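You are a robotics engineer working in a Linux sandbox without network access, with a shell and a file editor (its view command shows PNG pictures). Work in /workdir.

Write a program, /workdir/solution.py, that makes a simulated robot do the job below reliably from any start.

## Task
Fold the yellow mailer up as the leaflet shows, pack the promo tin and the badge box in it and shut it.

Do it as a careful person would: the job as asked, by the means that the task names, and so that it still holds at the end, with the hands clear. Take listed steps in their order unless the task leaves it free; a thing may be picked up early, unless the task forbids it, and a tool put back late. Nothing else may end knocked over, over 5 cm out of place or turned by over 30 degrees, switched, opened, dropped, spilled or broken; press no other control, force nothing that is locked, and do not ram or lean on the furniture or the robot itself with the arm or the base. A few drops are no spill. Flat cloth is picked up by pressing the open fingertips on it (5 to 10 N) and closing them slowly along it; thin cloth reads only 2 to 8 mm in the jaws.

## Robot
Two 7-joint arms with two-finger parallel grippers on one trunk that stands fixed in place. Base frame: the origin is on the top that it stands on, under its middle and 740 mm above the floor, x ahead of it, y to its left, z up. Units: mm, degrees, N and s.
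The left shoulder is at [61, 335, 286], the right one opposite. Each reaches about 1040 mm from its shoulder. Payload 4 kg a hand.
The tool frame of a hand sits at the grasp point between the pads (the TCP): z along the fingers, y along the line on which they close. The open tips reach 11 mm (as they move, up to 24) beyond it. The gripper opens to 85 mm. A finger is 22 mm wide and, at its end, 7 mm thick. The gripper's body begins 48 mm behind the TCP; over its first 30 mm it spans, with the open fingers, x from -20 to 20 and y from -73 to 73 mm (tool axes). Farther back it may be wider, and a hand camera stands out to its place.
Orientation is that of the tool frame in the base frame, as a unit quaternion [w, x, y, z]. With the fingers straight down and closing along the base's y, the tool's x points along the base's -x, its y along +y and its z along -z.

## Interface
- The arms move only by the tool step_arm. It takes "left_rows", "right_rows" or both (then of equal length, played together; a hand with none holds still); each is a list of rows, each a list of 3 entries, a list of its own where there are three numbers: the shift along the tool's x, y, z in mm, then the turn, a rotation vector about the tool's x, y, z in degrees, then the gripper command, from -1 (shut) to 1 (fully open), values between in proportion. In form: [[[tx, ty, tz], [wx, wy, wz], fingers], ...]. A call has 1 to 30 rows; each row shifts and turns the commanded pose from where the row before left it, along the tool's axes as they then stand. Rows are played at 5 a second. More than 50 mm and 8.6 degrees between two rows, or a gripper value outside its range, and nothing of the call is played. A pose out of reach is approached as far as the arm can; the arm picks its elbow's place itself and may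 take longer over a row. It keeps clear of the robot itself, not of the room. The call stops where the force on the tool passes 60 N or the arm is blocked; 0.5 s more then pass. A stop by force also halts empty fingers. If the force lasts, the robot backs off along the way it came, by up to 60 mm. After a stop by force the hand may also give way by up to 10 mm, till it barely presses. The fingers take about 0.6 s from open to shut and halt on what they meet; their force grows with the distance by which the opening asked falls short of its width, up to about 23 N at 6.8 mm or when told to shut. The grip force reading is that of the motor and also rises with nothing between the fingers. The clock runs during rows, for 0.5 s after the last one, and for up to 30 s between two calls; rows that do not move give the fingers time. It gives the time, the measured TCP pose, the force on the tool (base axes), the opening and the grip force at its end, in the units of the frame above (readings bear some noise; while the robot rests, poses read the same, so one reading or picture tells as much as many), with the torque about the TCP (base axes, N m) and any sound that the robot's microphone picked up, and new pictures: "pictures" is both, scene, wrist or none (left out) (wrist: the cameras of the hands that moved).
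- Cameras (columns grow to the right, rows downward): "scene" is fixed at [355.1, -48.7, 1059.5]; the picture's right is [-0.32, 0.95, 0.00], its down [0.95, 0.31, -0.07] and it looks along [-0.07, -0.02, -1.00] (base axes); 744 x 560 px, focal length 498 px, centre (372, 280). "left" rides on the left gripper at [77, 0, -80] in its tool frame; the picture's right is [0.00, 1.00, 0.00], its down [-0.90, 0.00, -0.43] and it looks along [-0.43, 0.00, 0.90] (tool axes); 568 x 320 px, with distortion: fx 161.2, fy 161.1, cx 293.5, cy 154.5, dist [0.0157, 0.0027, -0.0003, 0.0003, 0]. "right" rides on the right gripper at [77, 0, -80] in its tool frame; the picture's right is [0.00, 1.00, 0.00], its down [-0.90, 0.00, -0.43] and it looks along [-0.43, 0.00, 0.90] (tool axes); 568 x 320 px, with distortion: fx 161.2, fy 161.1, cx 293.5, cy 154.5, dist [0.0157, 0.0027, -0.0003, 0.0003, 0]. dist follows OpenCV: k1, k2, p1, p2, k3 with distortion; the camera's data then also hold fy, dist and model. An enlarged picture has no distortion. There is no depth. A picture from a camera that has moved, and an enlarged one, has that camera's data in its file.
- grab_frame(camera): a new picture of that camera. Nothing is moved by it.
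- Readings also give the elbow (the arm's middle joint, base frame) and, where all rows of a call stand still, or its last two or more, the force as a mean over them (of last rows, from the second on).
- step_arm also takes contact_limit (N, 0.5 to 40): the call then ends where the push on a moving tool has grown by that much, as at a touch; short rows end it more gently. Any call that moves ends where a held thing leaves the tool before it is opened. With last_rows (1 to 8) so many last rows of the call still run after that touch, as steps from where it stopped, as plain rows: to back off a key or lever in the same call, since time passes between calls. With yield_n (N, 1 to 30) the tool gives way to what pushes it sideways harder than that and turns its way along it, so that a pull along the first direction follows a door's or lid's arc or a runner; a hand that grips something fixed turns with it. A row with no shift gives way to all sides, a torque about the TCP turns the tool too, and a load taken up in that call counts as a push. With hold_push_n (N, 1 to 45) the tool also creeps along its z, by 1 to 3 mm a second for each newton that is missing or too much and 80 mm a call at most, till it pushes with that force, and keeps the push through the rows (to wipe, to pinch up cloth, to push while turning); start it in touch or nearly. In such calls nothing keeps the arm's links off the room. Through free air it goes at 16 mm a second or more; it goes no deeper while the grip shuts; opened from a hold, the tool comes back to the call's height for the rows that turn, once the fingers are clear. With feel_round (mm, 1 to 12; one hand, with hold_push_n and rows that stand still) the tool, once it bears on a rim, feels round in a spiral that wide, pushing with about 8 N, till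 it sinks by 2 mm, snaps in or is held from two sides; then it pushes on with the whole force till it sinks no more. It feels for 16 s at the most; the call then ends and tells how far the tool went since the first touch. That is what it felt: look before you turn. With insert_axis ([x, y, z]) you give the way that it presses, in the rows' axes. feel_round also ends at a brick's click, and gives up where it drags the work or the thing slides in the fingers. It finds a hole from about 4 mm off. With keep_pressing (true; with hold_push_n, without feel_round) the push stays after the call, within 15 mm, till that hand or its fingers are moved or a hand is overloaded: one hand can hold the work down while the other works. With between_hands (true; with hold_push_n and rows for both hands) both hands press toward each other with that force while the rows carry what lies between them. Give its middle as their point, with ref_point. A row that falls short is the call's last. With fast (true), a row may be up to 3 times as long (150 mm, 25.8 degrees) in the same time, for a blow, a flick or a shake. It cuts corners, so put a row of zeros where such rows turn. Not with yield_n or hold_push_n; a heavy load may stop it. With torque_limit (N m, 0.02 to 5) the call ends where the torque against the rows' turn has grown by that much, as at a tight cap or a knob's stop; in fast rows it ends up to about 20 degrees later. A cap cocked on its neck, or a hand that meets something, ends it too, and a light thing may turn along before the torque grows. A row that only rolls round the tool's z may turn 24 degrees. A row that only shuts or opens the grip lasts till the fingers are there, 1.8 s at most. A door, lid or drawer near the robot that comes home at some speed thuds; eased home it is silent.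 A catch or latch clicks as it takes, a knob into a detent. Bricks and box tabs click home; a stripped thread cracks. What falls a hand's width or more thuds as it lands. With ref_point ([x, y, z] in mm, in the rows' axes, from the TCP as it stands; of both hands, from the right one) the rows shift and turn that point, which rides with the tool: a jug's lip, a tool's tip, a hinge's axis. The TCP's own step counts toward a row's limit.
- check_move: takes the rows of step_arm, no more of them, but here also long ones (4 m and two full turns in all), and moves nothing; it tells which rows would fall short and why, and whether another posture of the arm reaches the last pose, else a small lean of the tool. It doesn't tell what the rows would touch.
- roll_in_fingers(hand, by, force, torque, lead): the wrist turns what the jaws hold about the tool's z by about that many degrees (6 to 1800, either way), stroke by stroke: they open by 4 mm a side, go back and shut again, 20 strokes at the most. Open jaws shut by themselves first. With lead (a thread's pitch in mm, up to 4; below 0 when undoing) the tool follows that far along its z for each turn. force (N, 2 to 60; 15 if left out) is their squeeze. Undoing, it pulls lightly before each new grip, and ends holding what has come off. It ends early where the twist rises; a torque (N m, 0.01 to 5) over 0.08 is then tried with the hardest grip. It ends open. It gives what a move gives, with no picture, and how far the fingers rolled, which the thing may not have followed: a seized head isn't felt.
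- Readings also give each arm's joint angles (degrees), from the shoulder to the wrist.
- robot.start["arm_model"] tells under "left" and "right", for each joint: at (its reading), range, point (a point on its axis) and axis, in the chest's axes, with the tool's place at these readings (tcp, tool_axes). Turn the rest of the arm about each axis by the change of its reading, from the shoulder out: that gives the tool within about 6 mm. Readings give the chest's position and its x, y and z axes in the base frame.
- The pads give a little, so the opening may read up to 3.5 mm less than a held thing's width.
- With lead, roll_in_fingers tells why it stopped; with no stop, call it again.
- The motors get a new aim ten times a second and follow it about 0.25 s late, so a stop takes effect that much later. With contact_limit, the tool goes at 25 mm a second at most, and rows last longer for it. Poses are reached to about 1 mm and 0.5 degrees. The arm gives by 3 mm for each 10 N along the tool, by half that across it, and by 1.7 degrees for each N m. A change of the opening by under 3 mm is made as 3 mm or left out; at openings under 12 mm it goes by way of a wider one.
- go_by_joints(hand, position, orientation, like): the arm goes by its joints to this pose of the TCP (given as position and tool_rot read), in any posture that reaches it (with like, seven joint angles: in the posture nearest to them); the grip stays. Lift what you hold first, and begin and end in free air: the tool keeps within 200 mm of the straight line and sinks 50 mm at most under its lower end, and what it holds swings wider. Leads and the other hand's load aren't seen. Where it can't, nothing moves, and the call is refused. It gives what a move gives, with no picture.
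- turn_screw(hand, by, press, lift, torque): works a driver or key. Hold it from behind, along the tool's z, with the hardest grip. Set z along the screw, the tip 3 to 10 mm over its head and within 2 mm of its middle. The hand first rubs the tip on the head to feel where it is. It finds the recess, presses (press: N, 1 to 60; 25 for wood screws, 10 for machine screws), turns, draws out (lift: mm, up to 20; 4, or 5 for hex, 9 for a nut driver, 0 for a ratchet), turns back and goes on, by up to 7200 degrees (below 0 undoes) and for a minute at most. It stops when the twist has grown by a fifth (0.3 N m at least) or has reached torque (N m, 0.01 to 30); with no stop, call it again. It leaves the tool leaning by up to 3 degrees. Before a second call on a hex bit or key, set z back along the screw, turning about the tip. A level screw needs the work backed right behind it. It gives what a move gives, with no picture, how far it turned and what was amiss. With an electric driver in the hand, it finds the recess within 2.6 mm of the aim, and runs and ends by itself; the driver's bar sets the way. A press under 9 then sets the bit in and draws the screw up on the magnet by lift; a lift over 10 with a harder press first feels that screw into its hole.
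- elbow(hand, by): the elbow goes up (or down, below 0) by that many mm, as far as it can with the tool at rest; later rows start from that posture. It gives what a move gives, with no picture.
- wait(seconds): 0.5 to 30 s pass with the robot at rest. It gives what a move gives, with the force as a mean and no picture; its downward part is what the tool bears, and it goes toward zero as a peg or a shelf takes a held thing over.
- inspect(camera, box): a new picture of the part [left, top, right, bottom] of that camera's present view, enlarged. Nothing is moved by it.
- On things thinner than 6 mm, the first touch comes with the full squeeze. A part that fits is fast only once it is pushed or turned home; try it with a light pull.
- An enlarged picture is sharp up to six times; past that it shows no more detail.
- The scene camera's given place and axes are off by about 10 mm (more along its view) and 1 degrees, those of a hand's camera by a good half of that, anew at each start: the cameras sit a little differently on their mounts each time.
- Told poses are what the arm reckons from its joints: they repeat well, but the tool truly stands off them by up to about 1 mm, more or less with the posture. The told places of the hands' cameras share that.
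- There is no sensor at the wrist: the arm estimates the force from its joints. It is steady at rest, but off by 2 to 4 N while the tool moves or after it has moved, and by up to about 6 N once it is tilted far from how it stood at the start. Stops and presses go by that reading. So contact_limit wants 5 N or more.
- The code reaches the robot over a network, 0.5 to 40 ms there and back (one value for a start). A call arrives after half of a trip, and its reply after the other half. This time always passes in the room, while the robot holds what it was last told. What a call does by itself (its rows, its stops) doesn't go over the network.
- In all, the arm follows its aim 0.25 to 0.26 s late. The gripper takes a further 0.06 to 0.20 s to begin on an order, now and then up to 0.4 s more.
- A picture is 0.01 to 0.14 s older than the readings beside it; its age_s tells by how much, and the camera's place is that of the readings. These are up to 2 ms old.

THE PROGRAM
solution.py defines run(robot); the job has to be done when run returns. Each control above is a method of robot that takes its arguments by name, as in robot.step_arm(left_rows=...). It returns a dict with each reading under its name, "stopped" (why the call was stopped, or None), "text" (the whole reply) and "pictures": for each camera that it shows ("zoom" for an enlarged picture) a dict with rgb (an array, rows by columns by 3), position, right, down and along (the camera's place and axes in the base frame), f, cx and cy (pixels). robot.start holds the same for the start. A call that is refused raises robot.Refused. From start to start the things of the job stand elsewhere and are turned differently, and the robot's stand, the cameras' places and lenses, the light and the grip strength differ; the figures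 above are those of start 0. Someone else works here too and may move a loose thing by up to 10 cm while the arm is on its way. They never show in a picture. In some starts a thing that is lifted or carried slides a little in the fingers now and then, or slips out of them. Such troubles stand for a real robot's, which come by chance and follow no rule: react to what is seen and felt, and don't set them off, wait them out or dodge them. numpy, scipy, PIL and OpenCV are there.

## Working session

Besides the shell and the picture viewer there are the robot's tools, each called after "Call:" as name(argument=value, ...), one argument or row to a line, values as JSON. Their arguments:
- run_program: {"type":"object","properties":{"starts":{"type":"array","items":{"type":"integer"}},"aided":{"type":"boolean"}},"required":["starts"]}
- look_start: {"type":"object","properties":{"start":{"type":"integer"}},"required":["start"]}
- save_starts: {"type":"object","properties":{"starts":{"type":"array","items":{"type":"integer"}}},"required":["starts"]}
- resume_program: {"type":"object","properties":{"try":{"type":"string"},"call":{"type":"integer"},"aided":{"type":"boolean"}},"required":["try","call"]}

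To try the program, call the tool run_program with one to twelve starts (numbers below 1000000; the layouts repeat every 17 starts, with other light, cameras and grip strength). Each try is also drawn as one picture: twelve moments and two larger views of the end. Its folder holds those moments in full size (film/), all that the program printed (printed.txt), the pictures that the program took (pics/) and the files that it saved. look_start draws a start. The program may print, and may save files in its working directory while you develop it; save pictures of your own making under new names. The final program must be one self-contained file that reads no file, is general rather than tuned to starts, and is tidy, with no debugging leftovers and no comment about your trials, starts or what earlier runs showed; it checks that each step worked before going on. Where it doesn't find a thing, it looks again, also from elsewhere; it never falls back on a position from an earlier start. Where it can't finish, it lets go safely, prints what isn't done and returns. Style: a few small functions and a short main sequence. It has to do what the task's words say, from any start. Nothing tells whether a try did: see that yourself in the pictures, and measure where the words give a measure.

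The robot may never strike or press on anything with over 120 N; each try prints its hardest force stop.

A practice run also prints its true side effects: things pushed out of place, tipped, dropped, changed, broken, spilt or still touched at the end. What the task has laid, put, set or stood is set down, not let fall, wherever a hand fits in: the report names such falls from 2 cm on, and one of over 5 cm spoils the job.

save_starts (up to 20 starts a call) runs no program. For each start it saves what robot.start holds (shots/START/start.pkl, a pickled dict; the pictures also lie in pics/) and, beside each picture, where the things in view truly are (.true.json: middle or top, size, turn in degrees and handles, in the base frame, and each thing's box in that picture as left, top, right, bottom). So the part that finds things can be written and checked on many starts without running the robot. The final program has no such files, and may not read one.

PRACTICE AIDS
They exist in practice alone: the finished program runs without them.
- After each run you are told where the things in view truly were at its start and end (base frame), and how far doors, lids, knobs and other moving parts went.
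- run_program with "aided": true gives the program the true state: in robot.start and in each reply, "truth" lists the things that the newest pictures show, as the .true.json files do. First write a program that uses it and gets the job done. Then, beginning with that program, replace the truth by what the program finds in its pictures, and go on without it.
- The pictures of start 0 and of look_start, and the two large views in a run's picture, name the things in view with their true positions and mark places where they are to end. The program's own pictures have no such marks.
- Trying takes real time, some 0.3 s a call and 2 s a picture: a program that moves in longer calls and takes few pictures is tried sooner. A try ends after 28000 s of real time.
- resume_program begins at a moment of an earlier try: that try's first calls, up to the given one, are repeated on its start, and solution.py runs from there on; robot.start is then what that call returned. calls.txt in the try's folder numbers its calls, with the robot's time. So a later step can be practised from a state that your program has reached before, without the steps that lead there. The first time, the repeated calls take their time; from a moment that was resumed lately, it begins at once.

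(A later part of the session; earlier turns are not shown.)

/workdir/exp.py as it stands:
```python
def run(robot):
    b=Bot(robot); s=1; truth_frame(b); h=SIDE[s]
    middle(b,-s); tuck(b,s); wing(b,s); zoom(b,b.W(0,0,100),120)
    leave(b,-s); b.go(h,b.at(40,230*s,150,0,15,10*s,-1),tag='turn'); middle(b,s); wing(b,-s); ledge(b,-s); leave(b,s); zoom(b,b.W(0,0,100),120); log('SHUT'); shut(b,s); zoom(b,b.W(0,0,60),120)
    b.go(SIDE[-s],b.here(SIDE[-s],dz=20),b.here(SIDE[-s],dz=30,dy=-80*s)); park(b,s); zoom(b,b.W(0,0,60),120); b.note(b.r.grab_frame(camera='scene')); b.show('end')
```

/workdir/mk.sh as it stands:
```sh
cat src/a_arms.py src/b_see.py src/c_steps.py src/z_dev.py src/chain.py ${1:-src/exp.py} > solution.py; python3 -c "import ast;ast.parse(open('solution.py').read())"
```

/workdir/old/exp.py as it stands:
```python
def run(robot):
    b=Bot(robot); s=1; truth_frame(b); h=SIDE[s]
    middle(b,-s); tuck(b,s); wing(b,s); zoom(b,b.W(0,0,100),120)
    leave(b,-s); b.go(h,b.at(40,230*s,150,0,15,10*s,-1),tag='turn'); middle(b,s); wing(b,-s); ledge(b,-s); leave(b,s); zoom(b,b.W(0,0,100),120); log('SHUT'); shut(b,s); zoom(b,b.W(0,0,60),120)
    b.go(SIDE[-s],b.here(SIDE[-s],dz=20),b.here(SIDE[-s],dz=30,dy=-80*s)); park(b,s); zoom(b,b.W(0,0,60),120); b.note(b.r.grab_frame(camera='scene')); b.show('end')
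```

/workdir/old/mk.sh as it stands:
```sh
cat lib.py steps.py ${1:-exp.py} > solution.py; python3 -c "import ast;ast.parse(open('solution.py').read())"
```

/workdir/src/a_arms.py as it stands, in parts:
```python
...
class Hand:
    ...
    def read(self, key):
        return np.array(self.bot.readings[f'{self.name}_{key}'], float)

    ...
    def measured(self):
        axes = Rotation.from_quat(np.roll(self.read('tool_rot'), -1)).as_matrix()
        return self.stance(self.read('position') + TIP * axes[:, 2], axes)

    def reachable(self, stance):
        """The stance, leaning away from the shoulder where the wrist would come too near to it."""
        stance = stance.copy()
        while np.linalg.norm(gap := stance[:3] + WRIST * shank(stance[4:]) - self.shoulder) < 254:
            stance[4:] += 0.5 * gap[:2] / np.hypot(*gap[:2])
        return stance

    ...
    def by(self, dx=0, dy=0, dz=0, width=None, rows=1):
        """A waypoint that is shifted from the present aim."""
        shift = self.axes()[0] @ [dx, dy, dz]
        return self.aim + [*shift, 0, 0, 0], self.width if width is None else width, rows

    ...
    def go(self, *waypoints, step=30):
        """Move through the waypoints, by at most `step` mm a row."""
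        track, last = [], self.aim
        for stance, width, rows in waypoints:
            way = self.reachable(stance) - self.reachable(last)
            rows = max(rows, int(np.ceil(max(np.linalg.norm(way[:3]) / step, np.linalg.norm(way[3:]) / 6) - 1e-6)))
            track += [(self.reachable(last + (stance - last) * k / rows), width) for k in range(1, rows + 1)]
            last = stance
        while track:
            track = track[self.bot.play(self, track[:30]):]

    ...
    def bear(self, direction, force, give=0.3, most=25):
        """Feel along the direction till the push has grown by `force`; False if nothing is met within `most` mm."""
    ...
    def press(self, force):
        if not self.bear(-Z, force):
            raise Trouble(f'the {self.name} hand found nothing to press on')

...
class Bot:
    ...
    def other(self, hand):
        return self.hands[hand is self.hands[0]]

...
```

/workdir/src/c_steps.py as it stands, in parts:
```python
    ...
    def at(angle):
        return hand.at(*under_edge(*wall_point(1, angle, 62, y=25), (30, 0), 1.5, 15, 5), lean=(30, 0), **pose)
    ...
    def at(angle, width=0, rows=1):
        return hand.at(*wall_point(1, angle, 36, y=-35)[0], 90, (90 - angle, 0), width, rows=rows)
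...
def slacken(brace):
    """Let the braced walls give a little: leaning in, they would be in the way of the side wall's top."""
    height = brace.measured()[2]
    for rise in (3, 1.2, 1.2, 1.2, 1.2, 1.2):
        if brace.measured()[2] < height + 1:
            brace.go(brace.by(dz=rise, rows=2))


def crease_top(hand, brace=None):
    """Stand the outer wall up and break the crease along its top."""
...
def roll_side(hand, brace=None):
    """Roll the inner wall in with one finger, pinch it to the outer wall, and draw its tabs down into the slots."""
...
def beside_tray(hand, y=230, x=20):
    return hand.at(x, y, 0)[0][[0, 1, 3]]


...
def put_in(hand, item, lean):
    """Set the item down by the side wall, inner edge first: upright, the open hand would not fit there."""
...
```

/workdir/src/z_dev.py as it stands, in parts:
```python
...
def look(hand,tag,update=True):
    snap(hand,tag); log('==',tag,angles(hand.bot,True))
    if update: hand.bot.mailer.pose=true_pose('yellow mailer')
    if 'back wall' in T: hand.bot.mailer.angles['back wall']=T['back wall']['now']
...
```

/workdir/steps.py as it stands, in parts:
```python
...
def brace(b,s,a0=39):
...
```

```bash
cd /workdir && cat src/c_steps.py
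```

```text
# ---------------------------------------------------------------- folding

def wall_point(end, angle, along, inward=0, y=0):
    """A point on the front (end = 1) or back (-1) wall's plane, and that wall's inward normal."""
    normal = np.array([-end * sind(angle), 0, cosd(angle)])
    return np.array([end * (59 + along * cosd(angle)), y, 1.5 + along * sind(angle)]) + inward * normal, normal


def under_edge(edge, normal, lean, radius, depth, lowest):
    """Fingertip place at which the finger's shank bears from outside on a panel's edge."""
    up = shank(lean)
    slant = -up @ normal
    tip = edge - normal * (radius / np.sqrt(1 - min(slant, 0) ** 2) + max(0, depth * slant)) - depth * up
    return tip + up * max(0, lowest - tip[2]) / up[2]


def park(hand):
    """Up and out to the hand's own side, from where its camera sees the mailer."""
    hand.go(hand.up_to(170), hand.at(-20, 220, 200))


def hold_floor(hand, x=0, y=62, lean=(0, 9), force=28, yaw=0):
    hand.go(*[hand.at(x, y, z, yaw, lean, rows=rows) for z, rows in ((150, 1), (25, 1), (8, 3))])
    hand.press(force)


def catch_edge(hand, hinge, outward, reach, force, **pose):
    """Press a pad against the edge of a panel that lies flat. Returns the pad's aim as seen from the hinge."""
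    place = hinge + reach * outward
    hand.go(*[hand.at(*place[:2], z, rows=rows, **pose) for z, rows in ((120, 1), (15, 1), (3, 3))])
    hand.bear(-Z, 4, most=5.5)
    hand.bear(-outward, force, give=0.45)
    return hand.aimed(pose['finger']) - hinge


def fold_front_wall(hand, attempt):
    """Lift the wall's edge by friction, get a finger under it, and fold it well past upright."""
    hinge, pose = np.array([59, 25, 1.5]), dict(yaw=90, width=30, finger=1)
    arm = catch_edge(hand, hinge, X, 69, 18 + 2 * attempt, lean=(8, 0), **pose)
    hand.go(*[hand.at(*(hinge + turn(-Y, a) @ arm), lean=(8, 0), **pose) for a in range(4, 49, 4)], step=5)
    hand.go(hand.by(dx=30, dz=10), hand.at(132, 25, 4, lean=(30, 0), **pose))

    def at(angle):
        return hand.at(*under_edge(*wall_point(1, angle, 62, y=25), (30, 0), 1.5, 15, 5), lean=(30, 0), **pose)
    hand.go(*map(at, [*range(5, 121, 5), 120]), step=8)
    hand.go(*map(at, range(115, 49, -10)), step=12)
    hand.go(hand.by(dx=20, dz=20), hand.at(110, 120, 200, 90))


def drag(hand, route):
    """Take the front wall and draw the mailer over the table through the poses of the route."""
    mailer = hand.bot.mailer

    def at(angle, width=0, rows=1):
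        return hand.at(*wall_point(1, angle, 36, y=-35)[0], 90, (90 - angle, 0), width, rows=rows)
    hand.go(hand.at(120, -35, 130, 90, (28, 0), 40), hand.at(100, -35, 80, 90, (28, 0), 40), at(62, 40))
    hand.go(at(62, rows=5))
    if hand.read('width') < 1:
        hand.go(hand.by(width=40, rows=4), hand.by(dx=40, dz=90, width=40))
        raise Trouble('the fingers missed the front wall')
    hand.go(at(70), at(80), at(90), step=5)
    way = []
    for mailer.pose in route:
        way.append(at(90))
    hand.go(*way, step=12)
    hand.go(*[hand.at(59 + 2.2 * k, -35, 37.5, 90, width=2.4 * k + 2) for k in range(1, 11)])
    hand.go(hand.by(width=40, rows=2), hand.by(dz=130, width=40))


def fold_back_wall(hand, attempt):
    """Lift the tuck flap where it overhangs the table; the stiff lid takes the back wall along."""
    hand.go(hand.at(-100, 220, 200), hand.at(-254, 120, 60, 0, (0, 60)), hand.at(-254, 110, -16, 0, (0, 65)))

    def at(angle):
        lean = (-35 * max(angle, 0) / 116, 65 - 25 * max(angle, 0) / 116)
        return hand.at(*under_edge(*wall_point(-1, angle, 195, y=77), lean, 11, 28, -99), 0, lean)
    hand.go(at(-2 - attempt), step=10)
    hand.go(*map(at, [*range(4, 113, 4), 112]), step=15)
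    hand.go(*map(at, range(105, 34, -10)), step=20)
    hand.go(hand.by(dy=100), hand.at(-20, 220, 200))


def fold_ear(hand, end):
    """Sweep the ear round from behind till it nearly lies on its wall; it springs back to a right angle."""
    def at(x, y, z, lean):
        return hand.at(end * x, y, z, 0, (10 * (end < 0), lean))
    sweep = [(122, 128, 5, 20), (100, 128, 14, 20), (75, 128, 21, 18), (55, 122, 26, 14), (48, 108, 28, 10),
             (45, 90, 33, 8), (47, 72, 35, 5), (53, 57, 31, 5), (59, 51, 26, 5)]
    hand.go(at(122, 175, 80, 20), at(122, 170, 8, 20), at(*sweep[0]))
    hand.go(*[at(*point) for point in sweep[1:]], step=8)
    hand.go(at(*sweep[-3]), at(45, 100, 50, 8), at(45, 125, 100, 10), step=15)
    park(hand)


def raise_side(hand, attempt):
    """Curl the inner wall up by friction, get a finger under it close to its crease, and fold the outer wall up."""
    def at(y, z, lean, width=44):
        return hand.at(0, y, z, 0, (0, lean), width, -1)

    def arc(angle):
        return at(93 + 90 * cosd(angle), 1.5 + 90 * sind(angle), np.interp(angle, [45, 114], [45, 20]))
    hinge = np.array([0, 160, 1.5])
    arm = catch_edge(hand, hinge, Y, 71, 8 + 2 * attempt, lean=(0, 8), width=30, finger=-1)
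    hand.go(*[at(*(hinge + turn(X, a) @ arm)[1:], max(8, a / 2 - 7), 30) for a in range(4, 61, 4)], step=5)
    hand.go(hand.by(dy=35, dz=15), at(250, 40, 35), at(240, 8, 45))
    hand.go(at(200, 7.5, 45), at(189, 11, 45), *map(arc, range(10, 115, 4)), step=8)
    hand.go(*map(arc, range(102, 51, -10)), step=20)
    hand.go(hand.by(dy=50, dz=55), hand.at(-20, 220, 200))


def brace_walls(helper, hand):
    """Stand the front and back walls up and leave `hand` holding both, a fingertip on each of its ears."""
    def grip(x, z, width, rows=1):
        return helper.at(x, 50, z, 90, (0, 12), width, rows=rows)
    helper.go(grip(80, 170, 64), grip(80, 33, 64))
    helper.go(*[grip(59 + 21 * k, 33, 8 + 56 * k) for k in np.linspace(1, 0, 9)], grip(59, 31, 0, 4), step=6)
    if helper.read('width') < 1:
        raise Trouble('the fingers missed the front wall')
    start = hand.bot.mailer.angles['back wall']

    def at(angle, sink, y=93):
        return hand.at(*(wall_point(-1, angle, 52.6, 44, y)[0] - sink * Z), 90, (5, 10), 18, -1)
    hand.go(hand.up_to(130))
    hand.go(at(start, -55), at(start, -20), at(start, -6))
    height = hand.aim[2]
    hand.press(12)
    sink = height - hand.aim[2] - 6
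    hand.go(*[at(a, np.interp(a, [start, 60, 90], [sink, 4, 1.5]), np.interp(a, [start, 90], [93, 90]))
              for a in np.linspace(start + 3, 88, 17)], step=4)
    hand.go(hand.at(-2.5, 90, 48, 90, (5, 10), 18, rows=4), step=3)
    hand.press(12)
    helper.go(helper.by(width=24, rows=4), helper.by(dz=140, width=24))
    park(helper)


def slacken(brace):
    """Let the braced walls give a little: leaning in, they would be in the way of the side wall's top."""
    height = brace.measured()[2]
    for rise in (3, 1.2, 1.2, 1.2, 1.2, 1.2):
        if brace.measured()[2] < height + 1:
            brace.go(brace.by(dz=rise, rows=2))


def crease_top(hand, brace=None):
    """Stand the outer wall up and break the crease along its top."""
    def at(y, z, lean):
        return hand.at(8, y, z, 0, (3, lean))
    hand.go(at(215, 170, 28), at(200, 58, 28), at(165, 58, 28))
    hand.go(at(137, 77, 20), at(112, 85, 12), at(89, 82, 5), at(82, 79, 0), at(79, 74, 0), at(77, 69, 0), step=6)
    if brace:
        firm = brace.by()
        slacken(brace)
    hand.go(at(76, 63, 0), at(76, 59, 0), at(76, 75, 0), step=6)
    if brace:
        brace.go(firm, step=2)
    hand.go(at(90, 90, 5), at(130, 95, 15), at(180, 90, 20), step=12)


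def roll_side(hand, brace=None):
    """Roll the inner wall in with one finger, pinch it to the outer wall, and draw its tabs down into the slots."""
    def at(y, z, width, lean, rows=2):
        return hand.at(8, y, z, 0, (3, lean), width, 1, rows)
    hand.go(at(178, 82, 70, 20, 4), step=12)
    hand.go(*[at(*point) for point in (
        (150, 88, 70, 20), (120, 98, 70, 16), (90, 100, 72, 14), (62, 93, 74, 14), (48, 81, 76, 15), (43, 69, 76, 15),
        (41, 60, 62, 14), (41, 48, 57, 8), (45, 36, 52, 3), (51, 25, 46, 0), (59, 18, 38, 0), (66, 16, 30, 0),
        (74, 16, 21, 0), (80, 16, 15, 0), (85, 16, 10, 0))], step=6)
    hand.go(hand.at(8, 89.7, 16, 0, (3, 0), rows=6))
    if brace:
        slacken(brace)
    hand.go(hand.by(dz=-19), step=2)


def seat_side(hand):
    """Press on the rolled wall's top till the tabs click home; the hand stays there."""
    def at(z, width, rows=1):
        return hand.at(6, 89, z, 0, (3, 0), width, rows=rows)
    hand.go(hand.by(width=30, rows=4), at(85, 30), at(85, 0, 4), at(72, 0, 2))
    for force in (10, 10, 15):
        hand.press(force)


# ---------------------------------------------------------------- packing

def choose_grasp(hand, item):
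    """Heading and lean along the item for a grasp. Only a lean toward the camera (above 0) suits the tray."""
    for lean in (*range(12, 25, 3), *range(-12, -49, -4)):
        for heading in (item.pose[2], item.pose[2] + 180):
            stances = [hand.at(0, 0, z, 0, (lean, 0), on=(*item.pose[:2], heading))[0] for z in (120, 6)]
            if all(262 < np.linalg.norm(stance[:3] + WRIST * shank(stance[4:]) - hand.shoulder) < 700 for stance in stances):
                return heading, lean
    raise Trouble(f'the {item.name} is out of reach')


def holding(hand, pose, height, lean, width=0, roll=0, rows=1):
    """The waypoint for a grasp of an item at that pose and height, rolled about its length."""
    axes, origin = frame(pose)
    axes = axes @ turn(X, roll)
    tip = origin + height * Z + (1 + 11 * sind(abs(lean))) * axes[:, 2]
    return hand.stance(tip, axes @ tool_axes([0, 0, 0, 0, lean, 0])), width, rows


def pick(hand, item):
    heading, lean = choose_grasp(hand, item)

    def at(height, width=80, rows=1):
        return holding(hand, (*item.pose[:2], heading), height, lean, width, rows=rows)
    hand.go(at(170), at(100))
    look_at(hand, item)
    hand.go(at(35), at(0, rows=3), at(0, item.size[1] + 12, 3), at(0, 0, 4))
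    hand.go(at(30, 0), step=10)
    return lean


def beside_tray(hand, y=230, x=20):
    return hand.at(x, y, 0)[0][[0, 1, 3]]


def carry(hand, lean):
    """Bring what the hand holds, low over the table, to the side of the tray."""
    start = hand.aim[[0, 1, 3]]
    way = [start + (beside_tray(hand) - start) * [min(1, 3 * k), min(1, 3 * k), k] for k in np.linspace(0, 1, 19)[1:]]
    hand.go(*[holding(hand, pose, 30, lean) for pose in way], step=15)


def set_aside(hand, lean):
    hand.go(*[holding(hand, beside_tray(hand), height, lean, width, rows=4) for height, width in ((0.5, 0), (0.5, 80), (150, 80))])


def put_in(hand, item, lean):
    """Set the item down by the side wall, inner edge first: upright, the open hand would not fit there."""
    half = item.size[1] / 2

    def at(y, height, width=0, roll=18, rows=1, x=-3):
        return holding(hand, beside_tray(hand, y, x), height, lean, width, roll * hand.side, rows)
    y, low, wide = 69 - half, 3.5 + half * sind(18), 2 * half + 12
    hand.go(at(160, 50, roll=0, x=20), at(150, 78, roll=0, x=20), at(y - 23, 84, x=15), at(y - 23, 82), step=12)
    hand.go(at(y, low), step=6)
    hand.go(at(y, low, wide, rows=5), at(y - 23, 82, wide, rows=6))
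    hand.go(at(30, 130, wide, 0, x=30), hand.at(-20, 220, 200))


# ---------------------------------------------------------------- shutting

def between_items(hand):
    """The way of the shut fingers from beside the tray, under the tuck flap, to the floor between the items."""
    return [hand.at(x, y, z, 0, (15, 10)) for x, y, z in ((70, 200, 130), (70, 0, 95), (38, 0, 78), (20, 0, 40), (14, 0, 20))]


def hold_middle(hand):
    hand.go(*between_items(hand), hand.at(14, 0, 9, 0, (15, 10), rows=2))
    hand.press(35)


def leave_middle(hand):
    hand.go(hand.at(14, 0, 12, 0, (15, 10), rows=3), *between_items(hand)[::-1])


def fold_tuck(hand):
    """Grip the tuck flap from the side and roll it forward over its crease."""
    def at(angle, y=50, width=0, rows=1):
        return hand.at(-59 + 42 * sind(angle), y, 179.5 + 42 * cosd(angle), angle - 90, (0, 90), width, rows=rows)
    hand.go(hand.at(0, 240, 220, -90, width=30), at(0, 170, 30), at(0, 50, 30), at(0, rows=5))
    hand.go(*map(at, [*range(5, 116, 5), *range(110, 59, -5)]))
    hand.go(at(60, width=24, rows=4), at(60, 160, 24))


def fold_wing(hand):
    """Sweep the wing round from behind, then pinch it onto the lid; it springs back to a right angle."""
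    def at(x, y, width=0, rows=1):
        return hand.at(x, y, 122, -90, (0, 80), width, -1, rows)
    hand.go(at(-20, 200), at(-78, 185), at(-78, 120))
    hand.go(*[at(*point) for point in ((-62, 118), (-45, 115), (-30, 107), (-21, 95), (-18, 78), (-22, 63), (-31, 52))], step=8)
    hand.go(at(-20, 75), at(-20, 120))
    pinch = [at(*point, 2) for point in ((-24, 115, 50), (-24, 85, 48), (-27, 68, 40), (-34, 55, 32), (-44, 47, 20),
                                         (-50, 44, 12), (-56, 44, 5))]
    hand.go(*pinch, pinch[-1], step=8)
    hand.go(*pinch[-3::-1], at(-24, 170, 50), step=15)


def hold_rim(hand):
    """Lay the fingertips on the side wall's top, clear of the lid's way."""
    hand.go(*[hand.at(5, y, z, -90, (0, 85), rows=rows) for y, z, rows in ((170, 122, 3), (120, 90, 1), (89, 84, 1), (89, 81, 2))])
    hand.press(25)


def lower_lid(hand):
    """Straddle the lid's ridge: one finger brings the lid down, the other guides the tuck flap behind the front wall."""
    def on_panel(hinge, angle, along, off=1.5):
        return hinge + [along * sind(angle) - off * cosd(angle), along * cosd(angle) + off * sind(angle)]

    def at(point, width=85, lean=0, rows=1):
        return hand.at(point[0], 0, point[1], 90, (lean, 0), width, -1, rows)

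    def straddle(lid, along, tuck, down):
        back = on_panel(hinge, lid, along)
        span = on_panel(on_panel(hinge, lid, 115, 0), lid + tuck, down) - back
        return at(back, np.hypot(*span), np.degrees(np.arctan2(-span[1], span[0])), 2)
    hinge = np.array([-59, 64.5])
    hand.go(hand.at(40, 220, 260, 90, width=85), at((-74, 260)), at((-74, 165)))
    hand.go(*[at(on_panel(hinge, a, 100 - a / 6), 85, -max(0, a - 15) * 0.75) for a in range(0, 49, 4)], step=10)
    hand.go(*[straddle(*pose) for pose in (
        (48, 92, 35, 45), (48, 88, 50, 45), (48, 80, 65, 45), (48, 72, 80, 45), (48, 64, 95, 45), (49, 58, 105, 45),
        (50, 58, 113, 45), (55, 58, 113, 45), (60, 58, 113, 44), (64, 58, 112, 42), (68, 58, 110, 35), (73, 58, 106, 26))], step=5)
    hand.go(*[at(on_panel(hinge, a, along), 75, 0, 2) for a, along in ((76, 65), (82, 80), (87, 85), (90, 85))], step=5)
    hand.press(6)
    hand.go(hand.by(dz=10), step=2)
    hand.go(hand.up_to(150))
```

```bash
cd /workdir && cat src/z_dev.py src/chain.py src/full.py src/exp.py
```

```text
# ---- dev
import sys,pickle,json
LOG=open('log.txt','w'); T={}; SEEN=set(); SHOTS=[]
def log(*a): print(*a,file=LOG,flush=True)
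def note(r):
    if 'truth' not in r: return
    SEEN.clear()
    for t in r.get('truth',[]):
        n=t['name'].replace('yellow mailer ','')
        if n in T and n in('yellow mailer','promo tin','badge box') and np.linalg.norm(np.subtract(t['centre'],T[n]['centre']))>12 and abs(t['centre'][2]-T[n]['centre'][2])<3 and t['centre'][2]<15: log('   JUMP',n,T[n]['centre'],T[n]['yaw'],'->',t['centre'],t['yaw'])
        T[n]=t; SEEN.add(n)
fv=lambda v:'['+' '.join(f'{x:.1f}' for x in v)+']'
SHOWN={}
def angles(bot,everything=False):
    ab=lambda n:''.join(w[0] for w in n.split()) if ' ' in n else n
    o=[]
    for n in sorted(SEEN):
        if 'now' in T[n] and (abs(T[n]['now']-SHOWN.get(n,0))>2.5 or everything and abs(T[n]['now'])>2): SHOWN[n]=T[n]['now']; o.append(f"{ab(n)}={T[n]['now']:.0f}")
    if 'yellow mailer' in SEEN:
        m=T['yellow mailer']; A,c=frame(bot.mailer.pose); d=A.T@(np.array(m['centre'])-c); da=(m['yaw']-90-bot.mailer.pose[2]+90)%180-90
        if np.hypot(*d[:2])>1.5 or abs(da)>1 or m['tilt']: o.append(f"M[{d[0]:.0f},{d[1]:.0f},{d[2]:.0f}|{da:.0f}|{m['tilt']}]")
    return ' '.join(o)
def caller():
    f=sys._getframe(2); names=[]
    while f.f_code.co_name in('play','go','bear','press','wrapped','catch_edge','<lambda>'): names.append(f.f_code.co_name); f=f.f_back
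    return f"{f.f_code.co_name}+{f.f_lineno-f.f_code.co_firstlineno}",names
def line(tag,h,extra=''):
    bot=h.bot; A,c=h.axes(); o=bot.other(h); fo=o.axes()[0].T@o.read('wrist_force')
    log(f"#{CALLS[0]}",tag,f"{h.name[0].upper()}{fv(A.T@(h.measured()[:3]-c))} F{fv(A.T@h.read('wrist_force'))}"+(f" w{h.read('width')}" if h.read('width')>.5 else ''),f"({fo[2]:.0f})" if np.linalg.norm(fo)>5 else '',extra,angles(bot))
CALLS=[0]
class Spy:
    def __init__(s,r): s.r=r; s.start=r.start; s.Refused=r.Refused; note(r.start)
    def __getattr__(s,n):
        def f(**k):
            r=getattr(s.r,n)(**k); CALLS[0]+=1; note(r)
            extra=[l for l in r['text'].split('\n') if l.strip() and not l.startswith(('stops so far','t:','left_','right_','chest','truth','stopped in')) and 'joints allow' not in l and 'picture' not in l]
            if n in('step_arm','go_by_joints') and (extra or r['stopped']): log('   !',(r['stopped'] or '')[:120],' | '.join(extra)[:300])
            return r
        return f
def wrap(name):
    orig=getattr(Hand,name)
    def wrapped(h,*a,**k):
        tag,via=caller()
        try: r=orig(h,*a,**k)
        except Trouble as e:
            if 'bear' not in via: line(tag,h,'TROUBLE')
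            raise
        if 'bear' not in via: line(tag,h,'' if name=='go' else f'bear {r}')
        return r
    setattr(Hand,name,wrapped)
wrap('go'); wrap('bear')
def snap(hand,tag):
    bot=hand.bot; p=bot.robot.grab_frame(camera=hand.name)['pictures'][hand.name]
    pack=lambda p:{**p,'rgb':cv2.imencode('.png',p['rgb'])[1].tobytes()}
    SHOTS.append(dict(tag=tag,hand=hand.name,pic=pack(p),truth=dict(T),seen=set(SEEN),stances=[h.measured() for h in bot.hands],call=CALLS[0],tool=(hand.read('position'),hand.read('tool_rot')),width=hand.read('width')))
    pickle.dump(SHOTS,open('shots.pkl','wb'))
def true_pose(name): return np.array([*T[name]['centre'][:2],T[name]['yaw']-90.])
def look(hand,tag,update=True):
    snap(hand,tag); log('==',tag,angles(hand.bot,True))
    if update: hand.bot.mailer.pose=true_pose('yellow mailer')
    if 'back wall' in T: hand.bot.mailer.angles['back wall']=T['back wall']['now']
def look_at(hand,item):
    snap(hand,item.name); item.pose=true_pose(item.name); log('==',item.name,item.pose)
EDGE={(261,-49):430,(256,-76):405,(219,-54):388,(228,-77):411,(285,-117):420,(248,-22):395,(228,-3):370,(266,-89):412,(293,-102):405,(297,-85):425,(258,-135):433,(212,-87):355,(269,-74):418,(236,-40):424,(249,-79):430,(190,-41):390,(259,-62):425}
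def resumed(robot):
    bot=Bot(Spy(robot)); bot.robot.grab_frame(camera='scene'); bot.mailer.pose=true_pose('yellow mailer')
    for h in bot.hands:
        f=h.read('wrist_force')
        if np.linalg.norm(f)>6: h.aim=h.told=h.aim-[*(f*[.2,.2,.3]),0,0,0]
    if abs(bot.mailer.pose[2])>90:
        for h in bot.hands: h.side=-h.sign
    return bot
def zoom(bot,P,half=62,cam='scene'):
    p=bot.robot.grab_frame(camera=cam)['pictures'][cam]; A,c=frame(bot.mailer.pose); d=c+A@P-p['position']; z=d@p['along']
    u,v=p['cx']+p['f']*(d@p['right'])/z,p['cy']+p['f']*(d@p['down'])/z; h,w=p['rgb'].shape[:2]
    u=min(max(u,half),w-half); hh=half*h/w; v=min(max(v,hh),h-hh)
    bot.robot.inspect(camera=cam,box=[int(u-half),int(v-hh),int(u+half),int(v+hh)])
def exact(*names): return ' '.join(f"{T[n]['now']:.1f}" if n in SEEN else "-" for n in names)
def fold_all(bot,items):
    left,right=bot.hands; m=bot.mailer
    for h in bot.hands: h.home()
    for h in bot.hands:
        for x,y,yaw in ((260,30,-90),(270,0,0),(250,250,90)):
            h.go(h.at(0,0,240,on=(x,y*h.sign-40,yaw*h.sign))); snap(h,'survey')
        h.go(h.at(400,300*h.sign,250,on=(0,0,0)))
    m.pose=true_pose('yellow mailer')
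    t0=[t for t in bot.robot.start['truth'] if t['name']=='yellow mailer']; p0=np.array(t0[0]['centre'][:2]) if t0 else m.pose[:2]
    edge=EDGE[min(EDGE,key=lambda k:np.hypot(*(p0-k)))]
    look(right,'start')
    for it in items: it.pose=true_pose(it.name)
    sense=1 if m.pose[2]>0 else -1
    holder,worker=bot.hands[::sense]
    hold_floor(holder,-30,15,(0,5),42,170); fold_front_wall(worker,0); look(worker,'front')
    holder.go(holder.up_to(200),holder.at(330,330*holder.sign,250,-150*holder.sign,on=(0,0,0)))
    route=plan_turn(m.pose,sense,min(325,edge-88),items); log('route',route[[0,8,17,26,-1]].round().tolist())
    drag(worker,route)
    for h in bot.hands: h.side=-h.sign
    park(worker); look(worker,'turned'); park(holder); look(holder,'turned')
    A,B=right,left
    hold_floor(B,33,70,(15,0),30); fold_back_wall(A,0); look(A,'back')
    for end in (-1,1): fold_ear(A,end); look(A,'ear')
    park(B); look(B,'swap'); hold_floor(A)
    for end in (-1,1): fold_ear(B,end); look(B,'ear')
    raise_side(B,0); look(B,'side'); park(A); look(A,'swap'); hold_floor(B,0,45,(0,5)); raise_side(A,0); look(A,'side')
    brace_walls(A,B); look(A,'braced'); crease_top(A,B); roll_side(A,B); seat_side(A); log('clicks',bot.clicks); park(B); look(B,'locked'); crease_top(B); roll_side(B); seat_side(B); log('clicks',bot.clicks)
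    park(A); look(A,'tray'); park(B); look(B,'tray')
def pack_all(bot,items):
    for h,it in zip(bot.hands,items):
        while True:
            it.pose=true_pose(it.name); lean=pick(h,it); log('lean',lean); snap(h,'held'); carry(h,lean); snap(h,'held')
            if lean>0: break
            set_aside(h,lean); look_at(h,it)
        put_in(h,it,lean); look(h,'packed')
        A,c=frame(bot.mailer.pose); log('item',A.T@(np.array(T[it.name]['centre'])-c),(T[it.name]['yaw']-90-bot.mailer.pose[2]+90)%180-90)
def shut_all(bot):
    B,A=bot.hands
    for h in bot.hands: park(h)
    hold_middle(B); fold_tuck(A); look(A,'tuck'); fold_wing(A); look(A,'wing'); A.go(A.at(70,230,150,0,(15,10))); leave_middle(B); hold_middle(A); fold_wing(B); look(B,'wing'); hold_rim(B); leave_middle(A); lower_lid(A)
    B.go(B.by(dz=15),step=3); B.go(B.by(dz=30,dy=80)); park(A); look(A,'shut'); park(B); look(B,'shut')
def run(robot):
    bot=Bot(Spy(robot)); items=[Item('promo tin',(96,46,19)),Item('badge box',(64,50,20))]
    try: fold_all(bot,items); pack_all(bot,items); shut_all(bot)
    except Trouble as e: log('TROUBLE',e); print(e)
def run(robot):
    bot=resumed(robot); B,hand=bot.hands; B.width=18; B.go(B.by(rows=2)); look(hand,'braced',False)
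    def ex(): log('      ',exact('right outer wall','right wall top','right inner wall','front wall','back wall'))
    z0=B.measured()[2]
    while B.measured()[2]<z0+3.5: B.go(B.by(dz=1.5,rows=2)); ex()
    while B.measured()[2]>z0+2.0: B.go(B.by(dz=-1,rows=2)); ex()
    def at(y, z, lean): return hand.at(8, y, z, 0, (3, lean))
    hand.go(at(215, 170, 28), at(200, 58, 28), at(165, 58, 28))
    for p in ((137, 77, 20), (112, 85, 12), (89, 82, 5), (82, 79, 0), (79, 74, 0), (77, 69, 0),(76,63,0),(76,59,0),(76,75,0)): hand.go(at(*p),step=6); ex()
    hand.go(at(90, 90, 5), at(130, 95, 15), at(180, 90, 20), step=12); ex(); line('brace',B)
    roll_side(hand); ex(); line('brace',B)
    seat_side(hand); ex()
```

```bash
cd /workdir && python3 - <<'E'
import re
p='src/c_steps.py'; s=open(p).read()
a=s.index("def slacken(brace):"); b=s.index("def crease_top")
s=s[:a].rstrip('\n')+"""
    height = hand.measured()[2]  # give a little: walls that lean in would be in the way of the side wall's top
    for dz, limit in ((1.5, 3.5), (-1, 2)):
        for _ in range(12):
            if (hand.measured()[2] - height - limit) * dz < 0:
                hand.go(hand.by(dz=dz, rows=2))


"""+s[b:]
s=s.replace("def crease_top(hand, brace=None):","def crease_top(hand):").replace("def roll_side(hand, brace=None):","def roll_side(hand):")
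s=s.replace("""    hand.go(at(137, 77, 20), at(112, 85, 12), at(89, 82, 5), at(82, 79, 0), at(79, 74, 0), at(77, 69, 0), step=6)
    if brace:
        firm = brace.by()
        slacken(brace)
    hand.go(at(76, 63, 0), at(76, 59, 0), at(76, 75, 0), step=6)
    if brace:
        brace.go(firm, step=2)
""","""    hand.go(at(137, 77, 20), at(112, 85, 12), at(89, 82, 5), at(82, 79, 0), at(79, 74, 0), at(77, 69, 0), step=6)
    hand.go(at(76, 63, 0), at(76, 59, 0), at(76, 75, 0), step=6)
""")
s=s.replace("""    if brace:
        slacken(brace)
""","")
s=s.replace("""    hand.go(hand.by(width=30, rows=4), at(85, 30), at(85, 0, 4), at(72, 0, 2))
""","""    def outer_pad(z, width, rows=1):
        return hand.at(8, 99, z, 0, (3, 0), width, 1, rows)
    hand.go(hand.at(8, 89.7, 14, 0, (3, 0), 18, rows=4), outer_pad(25, 50, 4), outer_pad(95, 50), at(90, 0, 4), at(72, 0, 2))
""")
s=s.replace("""    way = [start + (beside_tray(hand) - start) * [min(1, 3 * k), min(1, 3 * k), k] for k in np.linspace(0, 1, 19)[1:]]
""","""    way = [start + (beside_tray(hand) - start) * [min(1, 3 * k), min(1, 3 * k), k] for k in np.linspace(0, 1, 19)[1:]]
""")
s=s.replace("def beside_tray(hand, y=230, x=20):","def beside_tray(hand, y=255, x=45):")
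open(p,'w').write(s)
p='src/a_arms.py'; s=open(p).read()
old=s[s.index("            way = self.reachable(stance) - self.reachable(last)"):s.index("            last = stance\n")]
s=s.replace(old,"""            while True:
                way = [self.reachable(between) for between in np.linspace(last, stance, rows + 1)]
                strides = np.linalg.norm(np.diff(way, axis=0).reshape(-1, 2, 3), axis=2) / [step, 6]
                if strides.max() < 1.001:
                    break
                rows = int(np.ceil(rows * strides.max() - 0.001))
            track += [(between, width) for between in way[1:]]
""")
s=s.replace("if not self.bear(-Z, force):","if not self.bear(-Z, force, most=18 + 0.5 * force):")
open(p,'w').write(s)
p='src/chain.py'; s=open(p).read()
s=s.replace("crease_top(A,B); roll_side(A,B)","crease_top(A); roll_side(A)")
s=s.replace("        put_in(h,it,lean)","        look(bot.other(h),'tray'); put_in(h,it,lean)")
open(p,'w').write(s)
E
sh mk.sh src/full.py
```

```text
(no output)
```

Call:
run_program(
  starts=[17,25,28,30],
  aided=true,
)

```text
start 17: the program ran to its end; ended at 374 s after 178 calls; force stops 0; side effects: none; picture: runs/050_start17/film.png
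truly, at the start (base frame, mm): yellow mailer middle [261.0, -49.0, 2.0], turned 74.0 degrees; promo tin middle [220.0, 252.0, 10.0], turned -65.0 degrees; yellow mailer inside top [257.0, -48.0, 3.0], turned 74.0 degrees; badge box middle [319.0, -318.0, 10.0], turned 88.0 degrees; yellow mailer right front ear middle [379.0, 38.0, 2.0], turned to -0.0 degrees (shut 90.0, open 0.0); yellow mailer right inner wall middle [315.0, 137.0, 2.0], turned to 0.0 degrees (shut 90.0, open 0.0); yellow mailer right wall top middle [305.0, 105.0, 2.0], turned to 0.0 degrees (shut 90.0, open 0.0); yellow mailer right outer wall middle [296.0, 71.0, 2.0], turned to -0.0 degrees (shut 90.0, open 0.0); yellow mailer left front ear middle [315.0, -185.0, 2.0], turned to -0.0 degrees (shut 90.0, open 0.0); yellow mailer front wall middle [348.0, -74.0, 2.0], turned to 0.0 degrees (shut 90.0, open 0.0); yellow mailer right back ear middle [207.0, 87.0, 2.0], turned to 0.0 degrees (shut 90.0, open 0.0); yellow mailer left wall top middle [217.0, -203.0, 2.0], turned to 0.0 degrees (shut 90.0, open 0.0); yellow mailer left outer wall middle [226.0, -169.0, 2.0], turned to -0.0 degrees (shut 90.0, open 0.0); yellow mailer left inner wall middle [207.0, -236.0, 2.0], turned to 0.0 degrees (shut 90.0, open 0.0); yellow mailer back wall middle [174.0, -24.0, 2.0], turned to -0.0 degrees (shut 90.0, open 0.0); green patch lead middle [293.0, 390.0, 3.0]
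truly, at the end (base frame, mm): yellow mailer middle [336.0, -22.0, 2.0], turned -85.0 degrees; promo tin middle [220.0, 252.0, 10.0], turned -65.0 degrees; yellow mailer inside top [340.0, -22.0, 3.0], turned -85.0 degrees; badge box middle [319.0, -318.0, 10.0], turned 88.0 degrees; yellow mailer right wall top middle [343.0, -112.0, 65.0], turned to 81.4 degrees (shut 90.0, open 0.0); yellow mailer left wall top middle [324.0, 125.0, 40.0], turned to 1.1 degrees (shut 90.0, open 0.0); yellow mailer left inner wall middle [322.0, 145.0, 68.0], turned to 19.8 degrees (shut 90.0, open 0.0); yellow mailer right inner wall middle [343.0, -108.0, 35.0], turned to 97.8 degrees (shut 90.0, open 0.0); yellow mailer left outer wall middle [326.0, 97.0, 20.0], turned to 35.1 degrees (shut 90.0, open 0.0); yellow mailer right outer wall middle [343.0, -115.0, 33.0], turned to 89.6 degrees (shut 90.0, open 0.0); yellow mailer right front ear middle [310.0, -114.0, 32.0], turned to 89.5 degrees (shut 90.0, open 0.0); yellow mailer left back ear middle [361.0, 73.0, 32.0], turned to 83.6 degrees (shut 90.0, open 0.0); yellow mailer left front ear middle [295.0, 68.0, 32.0], turned to 83.1 degrees (shut 90.0, open 0.0); yellow mailer right back ear middle [376.0, -109.0, 32.0], turned to 89.5 degrees (shut 90.0, open 0.0); yellow mailer left lid wing middle [389.0, 88.0, 123.0], turned to -1.1 degrees (shut 90.0, open 0.0); yellow mailer front wall middle [276.0, -27.0, 33.0], turned to 88.6 degrees (shut 90.0, open 0.0)
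truly, parts that move: yellow mailer right front ear turns from 90 (shut) to 0 (open) degrees: -0 at the start, -0 to 170.3 on the way, 89.5 at the end; yellow mailer right inner wall turns from 90 (shut) to 0 (open) degrees: 0 at the start, 0 to 100.6 on the way, 97.8 at the end; yellow mailer right wall top turns from 90 (shut) to 0 (open) degrees: 0 at the start, -0.2 to 81.4 on the way, 81.4 at the end; yellow mailer right outer wall turns from 90 (shut) to 0 (open) degrees: -0 at the start, -0.1 to 105.1 on the way, 89.6 at the end; yellow mailer left front ear turns from 90 (shut) to 0 (open) degrees: -0 at the start, -0 to 172 on the way, 83.1 at the end; yellow mailer front wall turns from 90 (shut) to 0 (open) degrees: 0 at the start, 0 to 114.4 on the way, 88.6 at the end; yellow mailer right back ear turns from 90 (shut) to 0 (open) degrees: 0 at the start, 0 to 162.8 on the way, 89.5 at the end; yellow mailer left wall top turns from 90 (shut) to 0 (open) degrees: 0 at the start, -0.3 to 8.1 on the way, 1.1 at the end
the right hand found nothing to press on

start 25: the program ran to its end; ended at 374 s after 181 calls; force stops 0; side effects: none; picture: runs/050_start25/film.png
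truly, at the start (base frame, mm): yellow mailer middle [293.0, -102.0, 2.0], turned 115.0 degrees; promo tin middle [41.0, 164.0, 10.0], turned 179.0 degrees; yellow mailer inside top [289.0, -103.0, 3.0], turned 115.0 degrees; badge box middle [287.0, -382.0, 10.0], turned 43.0 degrees; yellow mailer front wall middle [375.0, -63.0, 2.0], turned to 0.0 degrees (shut 90.0, open 0.0); yellow mailer left inner wall middle [375.0, -277.0, 2.0], turned to 0.0 degrees (shut 90.0, open 0.0); yellow mailer left front ear middle [423.0, -169.0, 2.0], turned to -0.0 degrees (shut 90.0, open 0.0); yellow mailer left wall top middle [361.0, -246.0, 2.0], turned to 0.0 degrees (shut 90.0, open 0.0); yellow mailer right front ear middle [324.0, 41.0, 2.0], turned to -0.0 degrees (shut 90.0, open 0.0); yellow mailer left outer wall middle [346.0, -215.0, 2.0], turned to -0.0 degrees (shut 90.0, open 0.0); yellow mailer left back ear middle [261.0, -245.0, 2.0], turned to 0.0 degrees (shut 90.0, open 0.0)
truly, at the end (base frame, mm): yellow mailer middle [335.0, -31.0, 2.0], turned -87.0 degrees; promo tin middle [41.0, 164.0, 10.0], turned 179.0 degrees; yellow mailer inside top [339.0, -30.0, 3.0], turned -87.0 degrees; badge box middle [287.0, -382.0, 10.0], turned 43.0 degrees; yellow mailer right wall top middle [340.0, -121.0, 65.0], turned to 80.7 degrees (shut 90.0, open 0.0); yellow mailer left wall top middle [327.0, 113.0, 45.0], turned to 1.2 degrees (shut 90.0, open 0.0); yellow mailer left inner wall middle [326.0, 130.0, 74.0], turned to 20.9 degrees (shut 90.0, open 0.0); yellow mailer right inner wall middle [340.0, -117.0, 35.0], turned to 98.5 degrees (shut 90.0, open 0.0); yellow mailer left outer wall middle [329.0, 87.0, 22.0], turned to 40.2 degrees (shut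 90.0, open 0.0); yellow mailer right outer wall middle [341.0, -124.0, 33.0], turned to 89.6 degrees (shut 90.0, open 0.0); yellow mailer right front ear middle [308.0, -122.0, 32.0], turned to 89.5 degrees (shut 90.0, open 0.0); yellow mailer left front ear middle [298.0, 59.0, 32.0], turned to 86.3 degrees (shut 90.0, open 0.0); yellow mailer left back ear middle [362.0, 62.0, 31.0], turned to 86.8 degrees (shut 90.0, open 0.0); yellow mailer right back ear middle [373.0, -119.0, 31.0], turned to 89.5 degrees (shut 90.0, open 0.0); yellow mailer left lid wing middle [388.0, 78.0, 123.0], turned to -1.4 degrees (shut 90.0, open 0.0); yellow mailer right lid wing middle [400.0, -132.0, 123.0], turned to -0.7 degrees (shut 90.0, open 0.0)
truly, parts that move: yellow mailer front wall turns from 90 (shut) to 0 (open) degrees: 0 at the start, 0 to 115.8 on the way, 90.3 at the end; yellow mailer left inner wall turns from 90 (shut) to 0 (open) degrees: 0 at the start, 0 to 48.7 on the way, 20.9 at the end; yellow mailer left front ear turns from 90 (shut) to 0 (open) degrees: -0 at the start, -0 to 171.4 on the way, 86.3 at the end; yellow mailer left wall top turns from 90 (shut) to 0 (open) degrees: 0 at the start, -0.2 to 6.5 on the way, 1.2 at the end; yellow mailer right front ear turns from 90 (shut) to 0 (open) degrees: -0 at the start, -0 to 172 on the way, 89.5 at the end; yellow mailer left outer wall turns from 90 (shut) to 0 (open) degrees: -0 at the start, -0.1 to 104.2 on the way, 40.2 at the end; yellow mailer left back ear turns from 90 (shut) to 0 (open) degrees: 0 at the start, 0 to 164.6 on the way, 86.8 at the end; yellow mailer right inner wall turns from 90 (shut) to 0 (open) degrees: 0 at the start, 0 to 110.5 on the way, 98.5 at the end
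the right hand found nothing to press on

start 28: the program ran to its end; ended at 341 s after 167 calls; force stops 0; side effects: mailer left front ear is still touched; mailer left back ear is still touched; mailer left dust is still touched; picture: runs/050_start28/film.png
truly, at the start (base frame, mm): yellow mailer middle [212.0, -87.0, 2.0], turned 120.0 degrees; promo tin middle [250.0, 265.0, 10.0], turned 152.0 degrees; yellow mailer inside top [209.0, -89.0, 3.0], turned 120.0 degrees; badge box middle [204.0, -335.0, 10.0], turned -37.0 degrees; yellow mailer left front ear middle [348.0, -143.0, 2.0], turned to -0.0 degrees (shut 90.0, open 0.0); yellow mailer left inner wall middle [309.0, -255.0, 2.0], turned to 0.0 degrees (shut 90.0, open 0.0); yellow mailer front wall middle [291.0, -42.0, 2.0], turned to 0.0 degrees (shut 90.0, open 0.0); yellow mailer left wall top middle [292.0, -226.0, 2.0], turned to 0.0 degrees (shut 90.0, open 0.0)
truly, at the end (base frame, mm): yellow mailer middle [278.0, -58.0, 2.0], turned -87.0 degrees; promo tin middle [253.0, 230.0, 10.0], turned 151.0 degrees; yellow mailer inside top [282.0, -58.0, 3.0], turned -87.0 degrees; badge box middle [204.0, -335.0, 10.0], turned -37.0 degrees; yellow mailer left wall top middle [270.0, 80.0, 50.0], turned to 2.2 degrees (shut 90.0, open 0.0); yellow mailer left back ear middle [305.0, 35.0, 32.0], turned to 86.9 degrees (shut 90.0, open 0.0); yellow mailer left outer wall middle [272.0, 56.0, 25.0], turned to 47.1 degrees (shut 90.0, open 0.0); yellow mailer left front ear middle [240.0, 31.0, 31.0], turned to 87.1 degrees (shut 90.0, open 0.0); yellow mailer left inner wall middle [270.0, 94.0, 82.0], turned to 19.1 degrees (shut 90.0, open 0.0); yellow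 mailer left lid wing middle [333.0, 50.0, 123.0], turned to -1.5 degrees (shut 90.0, open 0.0); yellow mailer back wall middle [337.0, -55.0, 33.0], turned to 90.2 degrees (shut 90.0, open 0.0); yellow mailer front wall middle [219.0, -61.0, 33.0], turned to 90.5 degrees (shut 90.0, open 0.0); yellow mailer lid middle [338.0, -55.0, 122.0], turned to -1.9 degrees (shut 90.0, open 0.0); yellow mailer right lid wing middle [344.0, -160.0, 123.0], turned to -0.4 degrees (shut 90.0, open 0.0); yellow mailer tuck flap middle [340.0, -55.0, 207.0], turned to 0.4 degrees (shut 90.0, open 0.0); yellow mailer right front ear middle [250.0, -151.0, 31.0], turned to 88.3 degrees (shut 90.0, open 0.0)
truly, parts that move: yellow mailer left front ear turns from 90 (shut) to 0 (open) degrees: -0 at the start, -0 to 170.6 on the way, 87.1 at the end; yellow mailer left inner wall turns from 90 (shut) to 0 (open) degrees: 0 at the start, 0 to 44.9 on the way, 19.1 at the end; yellow mailer front wall turns from 90 (shut) to 0 (open) degrees: 0 at the start, 0 to 113.5 on the way, 90.5 at the end; yellow mailer left wall top turns from 90 (shut) to 0 (open) degrees: 0 at the start, 0 to 11.3 on the way, 2.2 at the end; yellow mailer right front ear turns from 90 (shut) to 0 (open) degrees: -0 at the start, -2.3 to 172 on the way, 88.3 at the end; yellow mailer right inner wall turns from 90 (shut) to 0 (open) degrees: 0 at the start, 0 to 0 on the way, 0 at the end; yellow mailer right wall top turns from 90 (shut) to 0 (open) degrees: 0 at the start, 0 to 0 on the way, -0 at the end; yellow mailer left outer wall turns from 90 (shut) to 0 (open) degrees: -0 at the start, -0.1 to 104.9 on the way, 47.1 at the end
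the right hand did not get there: out of reach

start 30: the program ran to its end; ended at 376 s after 184 calls; force stops 0; side effects: none; picture: runs/050_start30/film.png
truly, at the start (base frame, mm): yellow mailer middle [236.0, -40.0, 2.0], turned 53.0 degrees; promo tin middle [274.0, 258.0, 10.0], turned -28.0 degrees; yellow mailer inside top [233.0, -37.0, 3.0], turned 53.0 degrees; badge box middle [259.0, -360.0, 10.0], turned 158.0 degrees; yellow mailer right front ear middle [377.0, -1.0, 2.0], turned to -0.0 degrees (shut 90.0, open 0.0); yellow mailer right inner wall middle [353.0, 115.0, 2.0], turned to 0.0 degrees (shut 90.0, open 0.0); yellow mailer right wall top middle [333.0, 87.0, 2.0], turned to 0.0 degrees (shut 90.0, open 0.0); yellow mailer right outer wall middle [312.0, 60.0, 2.0], turned to -0.0 degrees (shut 90.0, open 0.0); yellow mailer right back ear middle [235.0, 107.0, 2.0], turned to 0.0 degrees (shut 90.0, open 0.0); yellow mailer front wall middle [307.0, -94.0, 2.0], turned to 0.0 degrees (shut 90.0, open 0.0); yellow mailer back wall middle [164.0, 15.0, 2.0], turned to -0.0 degrees (shut 90.0, open 0.0); yellow mailer right lid wing middle [156.0, 153.0, 2.0], turned to 0.0 degrees (shut 90.0, open 0.0); yellow mailer left front ear middle [236.0, -186.0, 2.0], turned to -0.0 degrees (shut 90.0, open 0.0); green patch lead middle [293.0, 390.0, 3.0]; yellow mailer lid middle [93.0, 69.0, 2.0], turned to -0.0 degrees (shut 90.0, open 0.0); yellow mailer left outer wall middle [160.0, -139.0, 2.0], turned to -0.0 degrees (shut 90.0, open 0.0)
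truly, at the end (base frame, mm): yellow mailer middle [340.0, -71.0, 2.0], turned -88.0 degrees; promo tin middle [274.0, 258.0, 10.0], turned -28.0 degrees; yellow mailer inside top [344.0, -71.0, 3.0], turned -88.0 degrees; badge box middle [259.0, -360.0, 10.0], turned 158.0 degrees; yellow mailer right wall top middle [344.0, -161.0, 65.0], turned to 81.6 degrees (shut 90.0, open 0.0); yellow mailer left wall top middle [334.0, 75.0, 41.0], turned to 7.7 degrees (shut 90.0, open 0.0); yellow mailer right inner wall middle [344.0, -157.0, 35.0], turned to 97.6 degrees (shut 90.0, open 0.0); yellow mailer left inner wall middle [333.0, 95.0, 70.0], turned to 12.5 degrees (shut 90.0, open 0.0); yellow mailer left outer wall middle [335.0, 48.0, 20.0], turned to 36.4 degrees (shut 90.0, open 0.0); yellow mailer right outer wall middle [344.0, -165.0, 33.0], turned to 89.6 degrees (shut 90.0, open 0.0); yellow mailer right front ear middle [311.0, -163.0, 32.0], turned to 89.5 degrees (shut 90.0, open 0.0); yellow mailer left front ear middle [304.0, 19.0, 32.0], turned to 85.3 degrees (shut 90.0, open 0.0); yellow mailer left back ear middle [370.0, 23.0, 32.0], turned to 83.4 degrees (shut 90.0, open 0.0); yellow mailer right back ear middle [378.0, -160.0, 32.0], turned to 89.5 degrees (shut 90.0, open 0.0); yellow mailer left lid wing middle [399.0, 37.0, 123.0], turned to -1.0 degrees (shut 90.0, open 0.0); yellow mailer front wall middle [281.0, -74.0, 33.0], turned to 90.0 degrees (shut 90.0, open 0.0)
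truly, parts that move: yellow mailer right front ear turns from 90 (shut) to 0 (open) degrees: -0 at the start, -0 to 170.6 on the way, 89.5 at the end; yellow mailer right inner wall turns from 90 (shut) to 0 (open) degrees: 0 at the start, 0 to 109.9 on the way, 97.6 at the end; yellow mailer right wall top turns from 90 (shut) to 0 (open) degrees: 0 at the start, -0.2 to 81.7 on the way, 81.6 at the end; yellow mailer right outer wall turns from 90 (shut) to 0 (open) degrees: -0 at the start, -0.1 to 105.3 on the way, 89.6 at the end; yellow mailer right back ear turns from 90 (shut) to 0 (open) degrees: 0 at the start, 0 to 164.1 on the way, 89.5 at the end; yellow mailer front wall turns from 90 (shut) to 0 (open) degrees: 0 at the start, 0 to 112.8 on the way, 90 at the end; yellow mailer back wall turns from 90 (shut) to 0 (open) degrees: -0 at the start, -0.3 to 106.9 on the way, 87.2 at the end; yellow mailer right lid wing turns from 90 (shut) to 0 (open) degrees: 0 at the start, -0.8 to 0 on the way, -0.7 at the end
the right hand found nothing to press on
```

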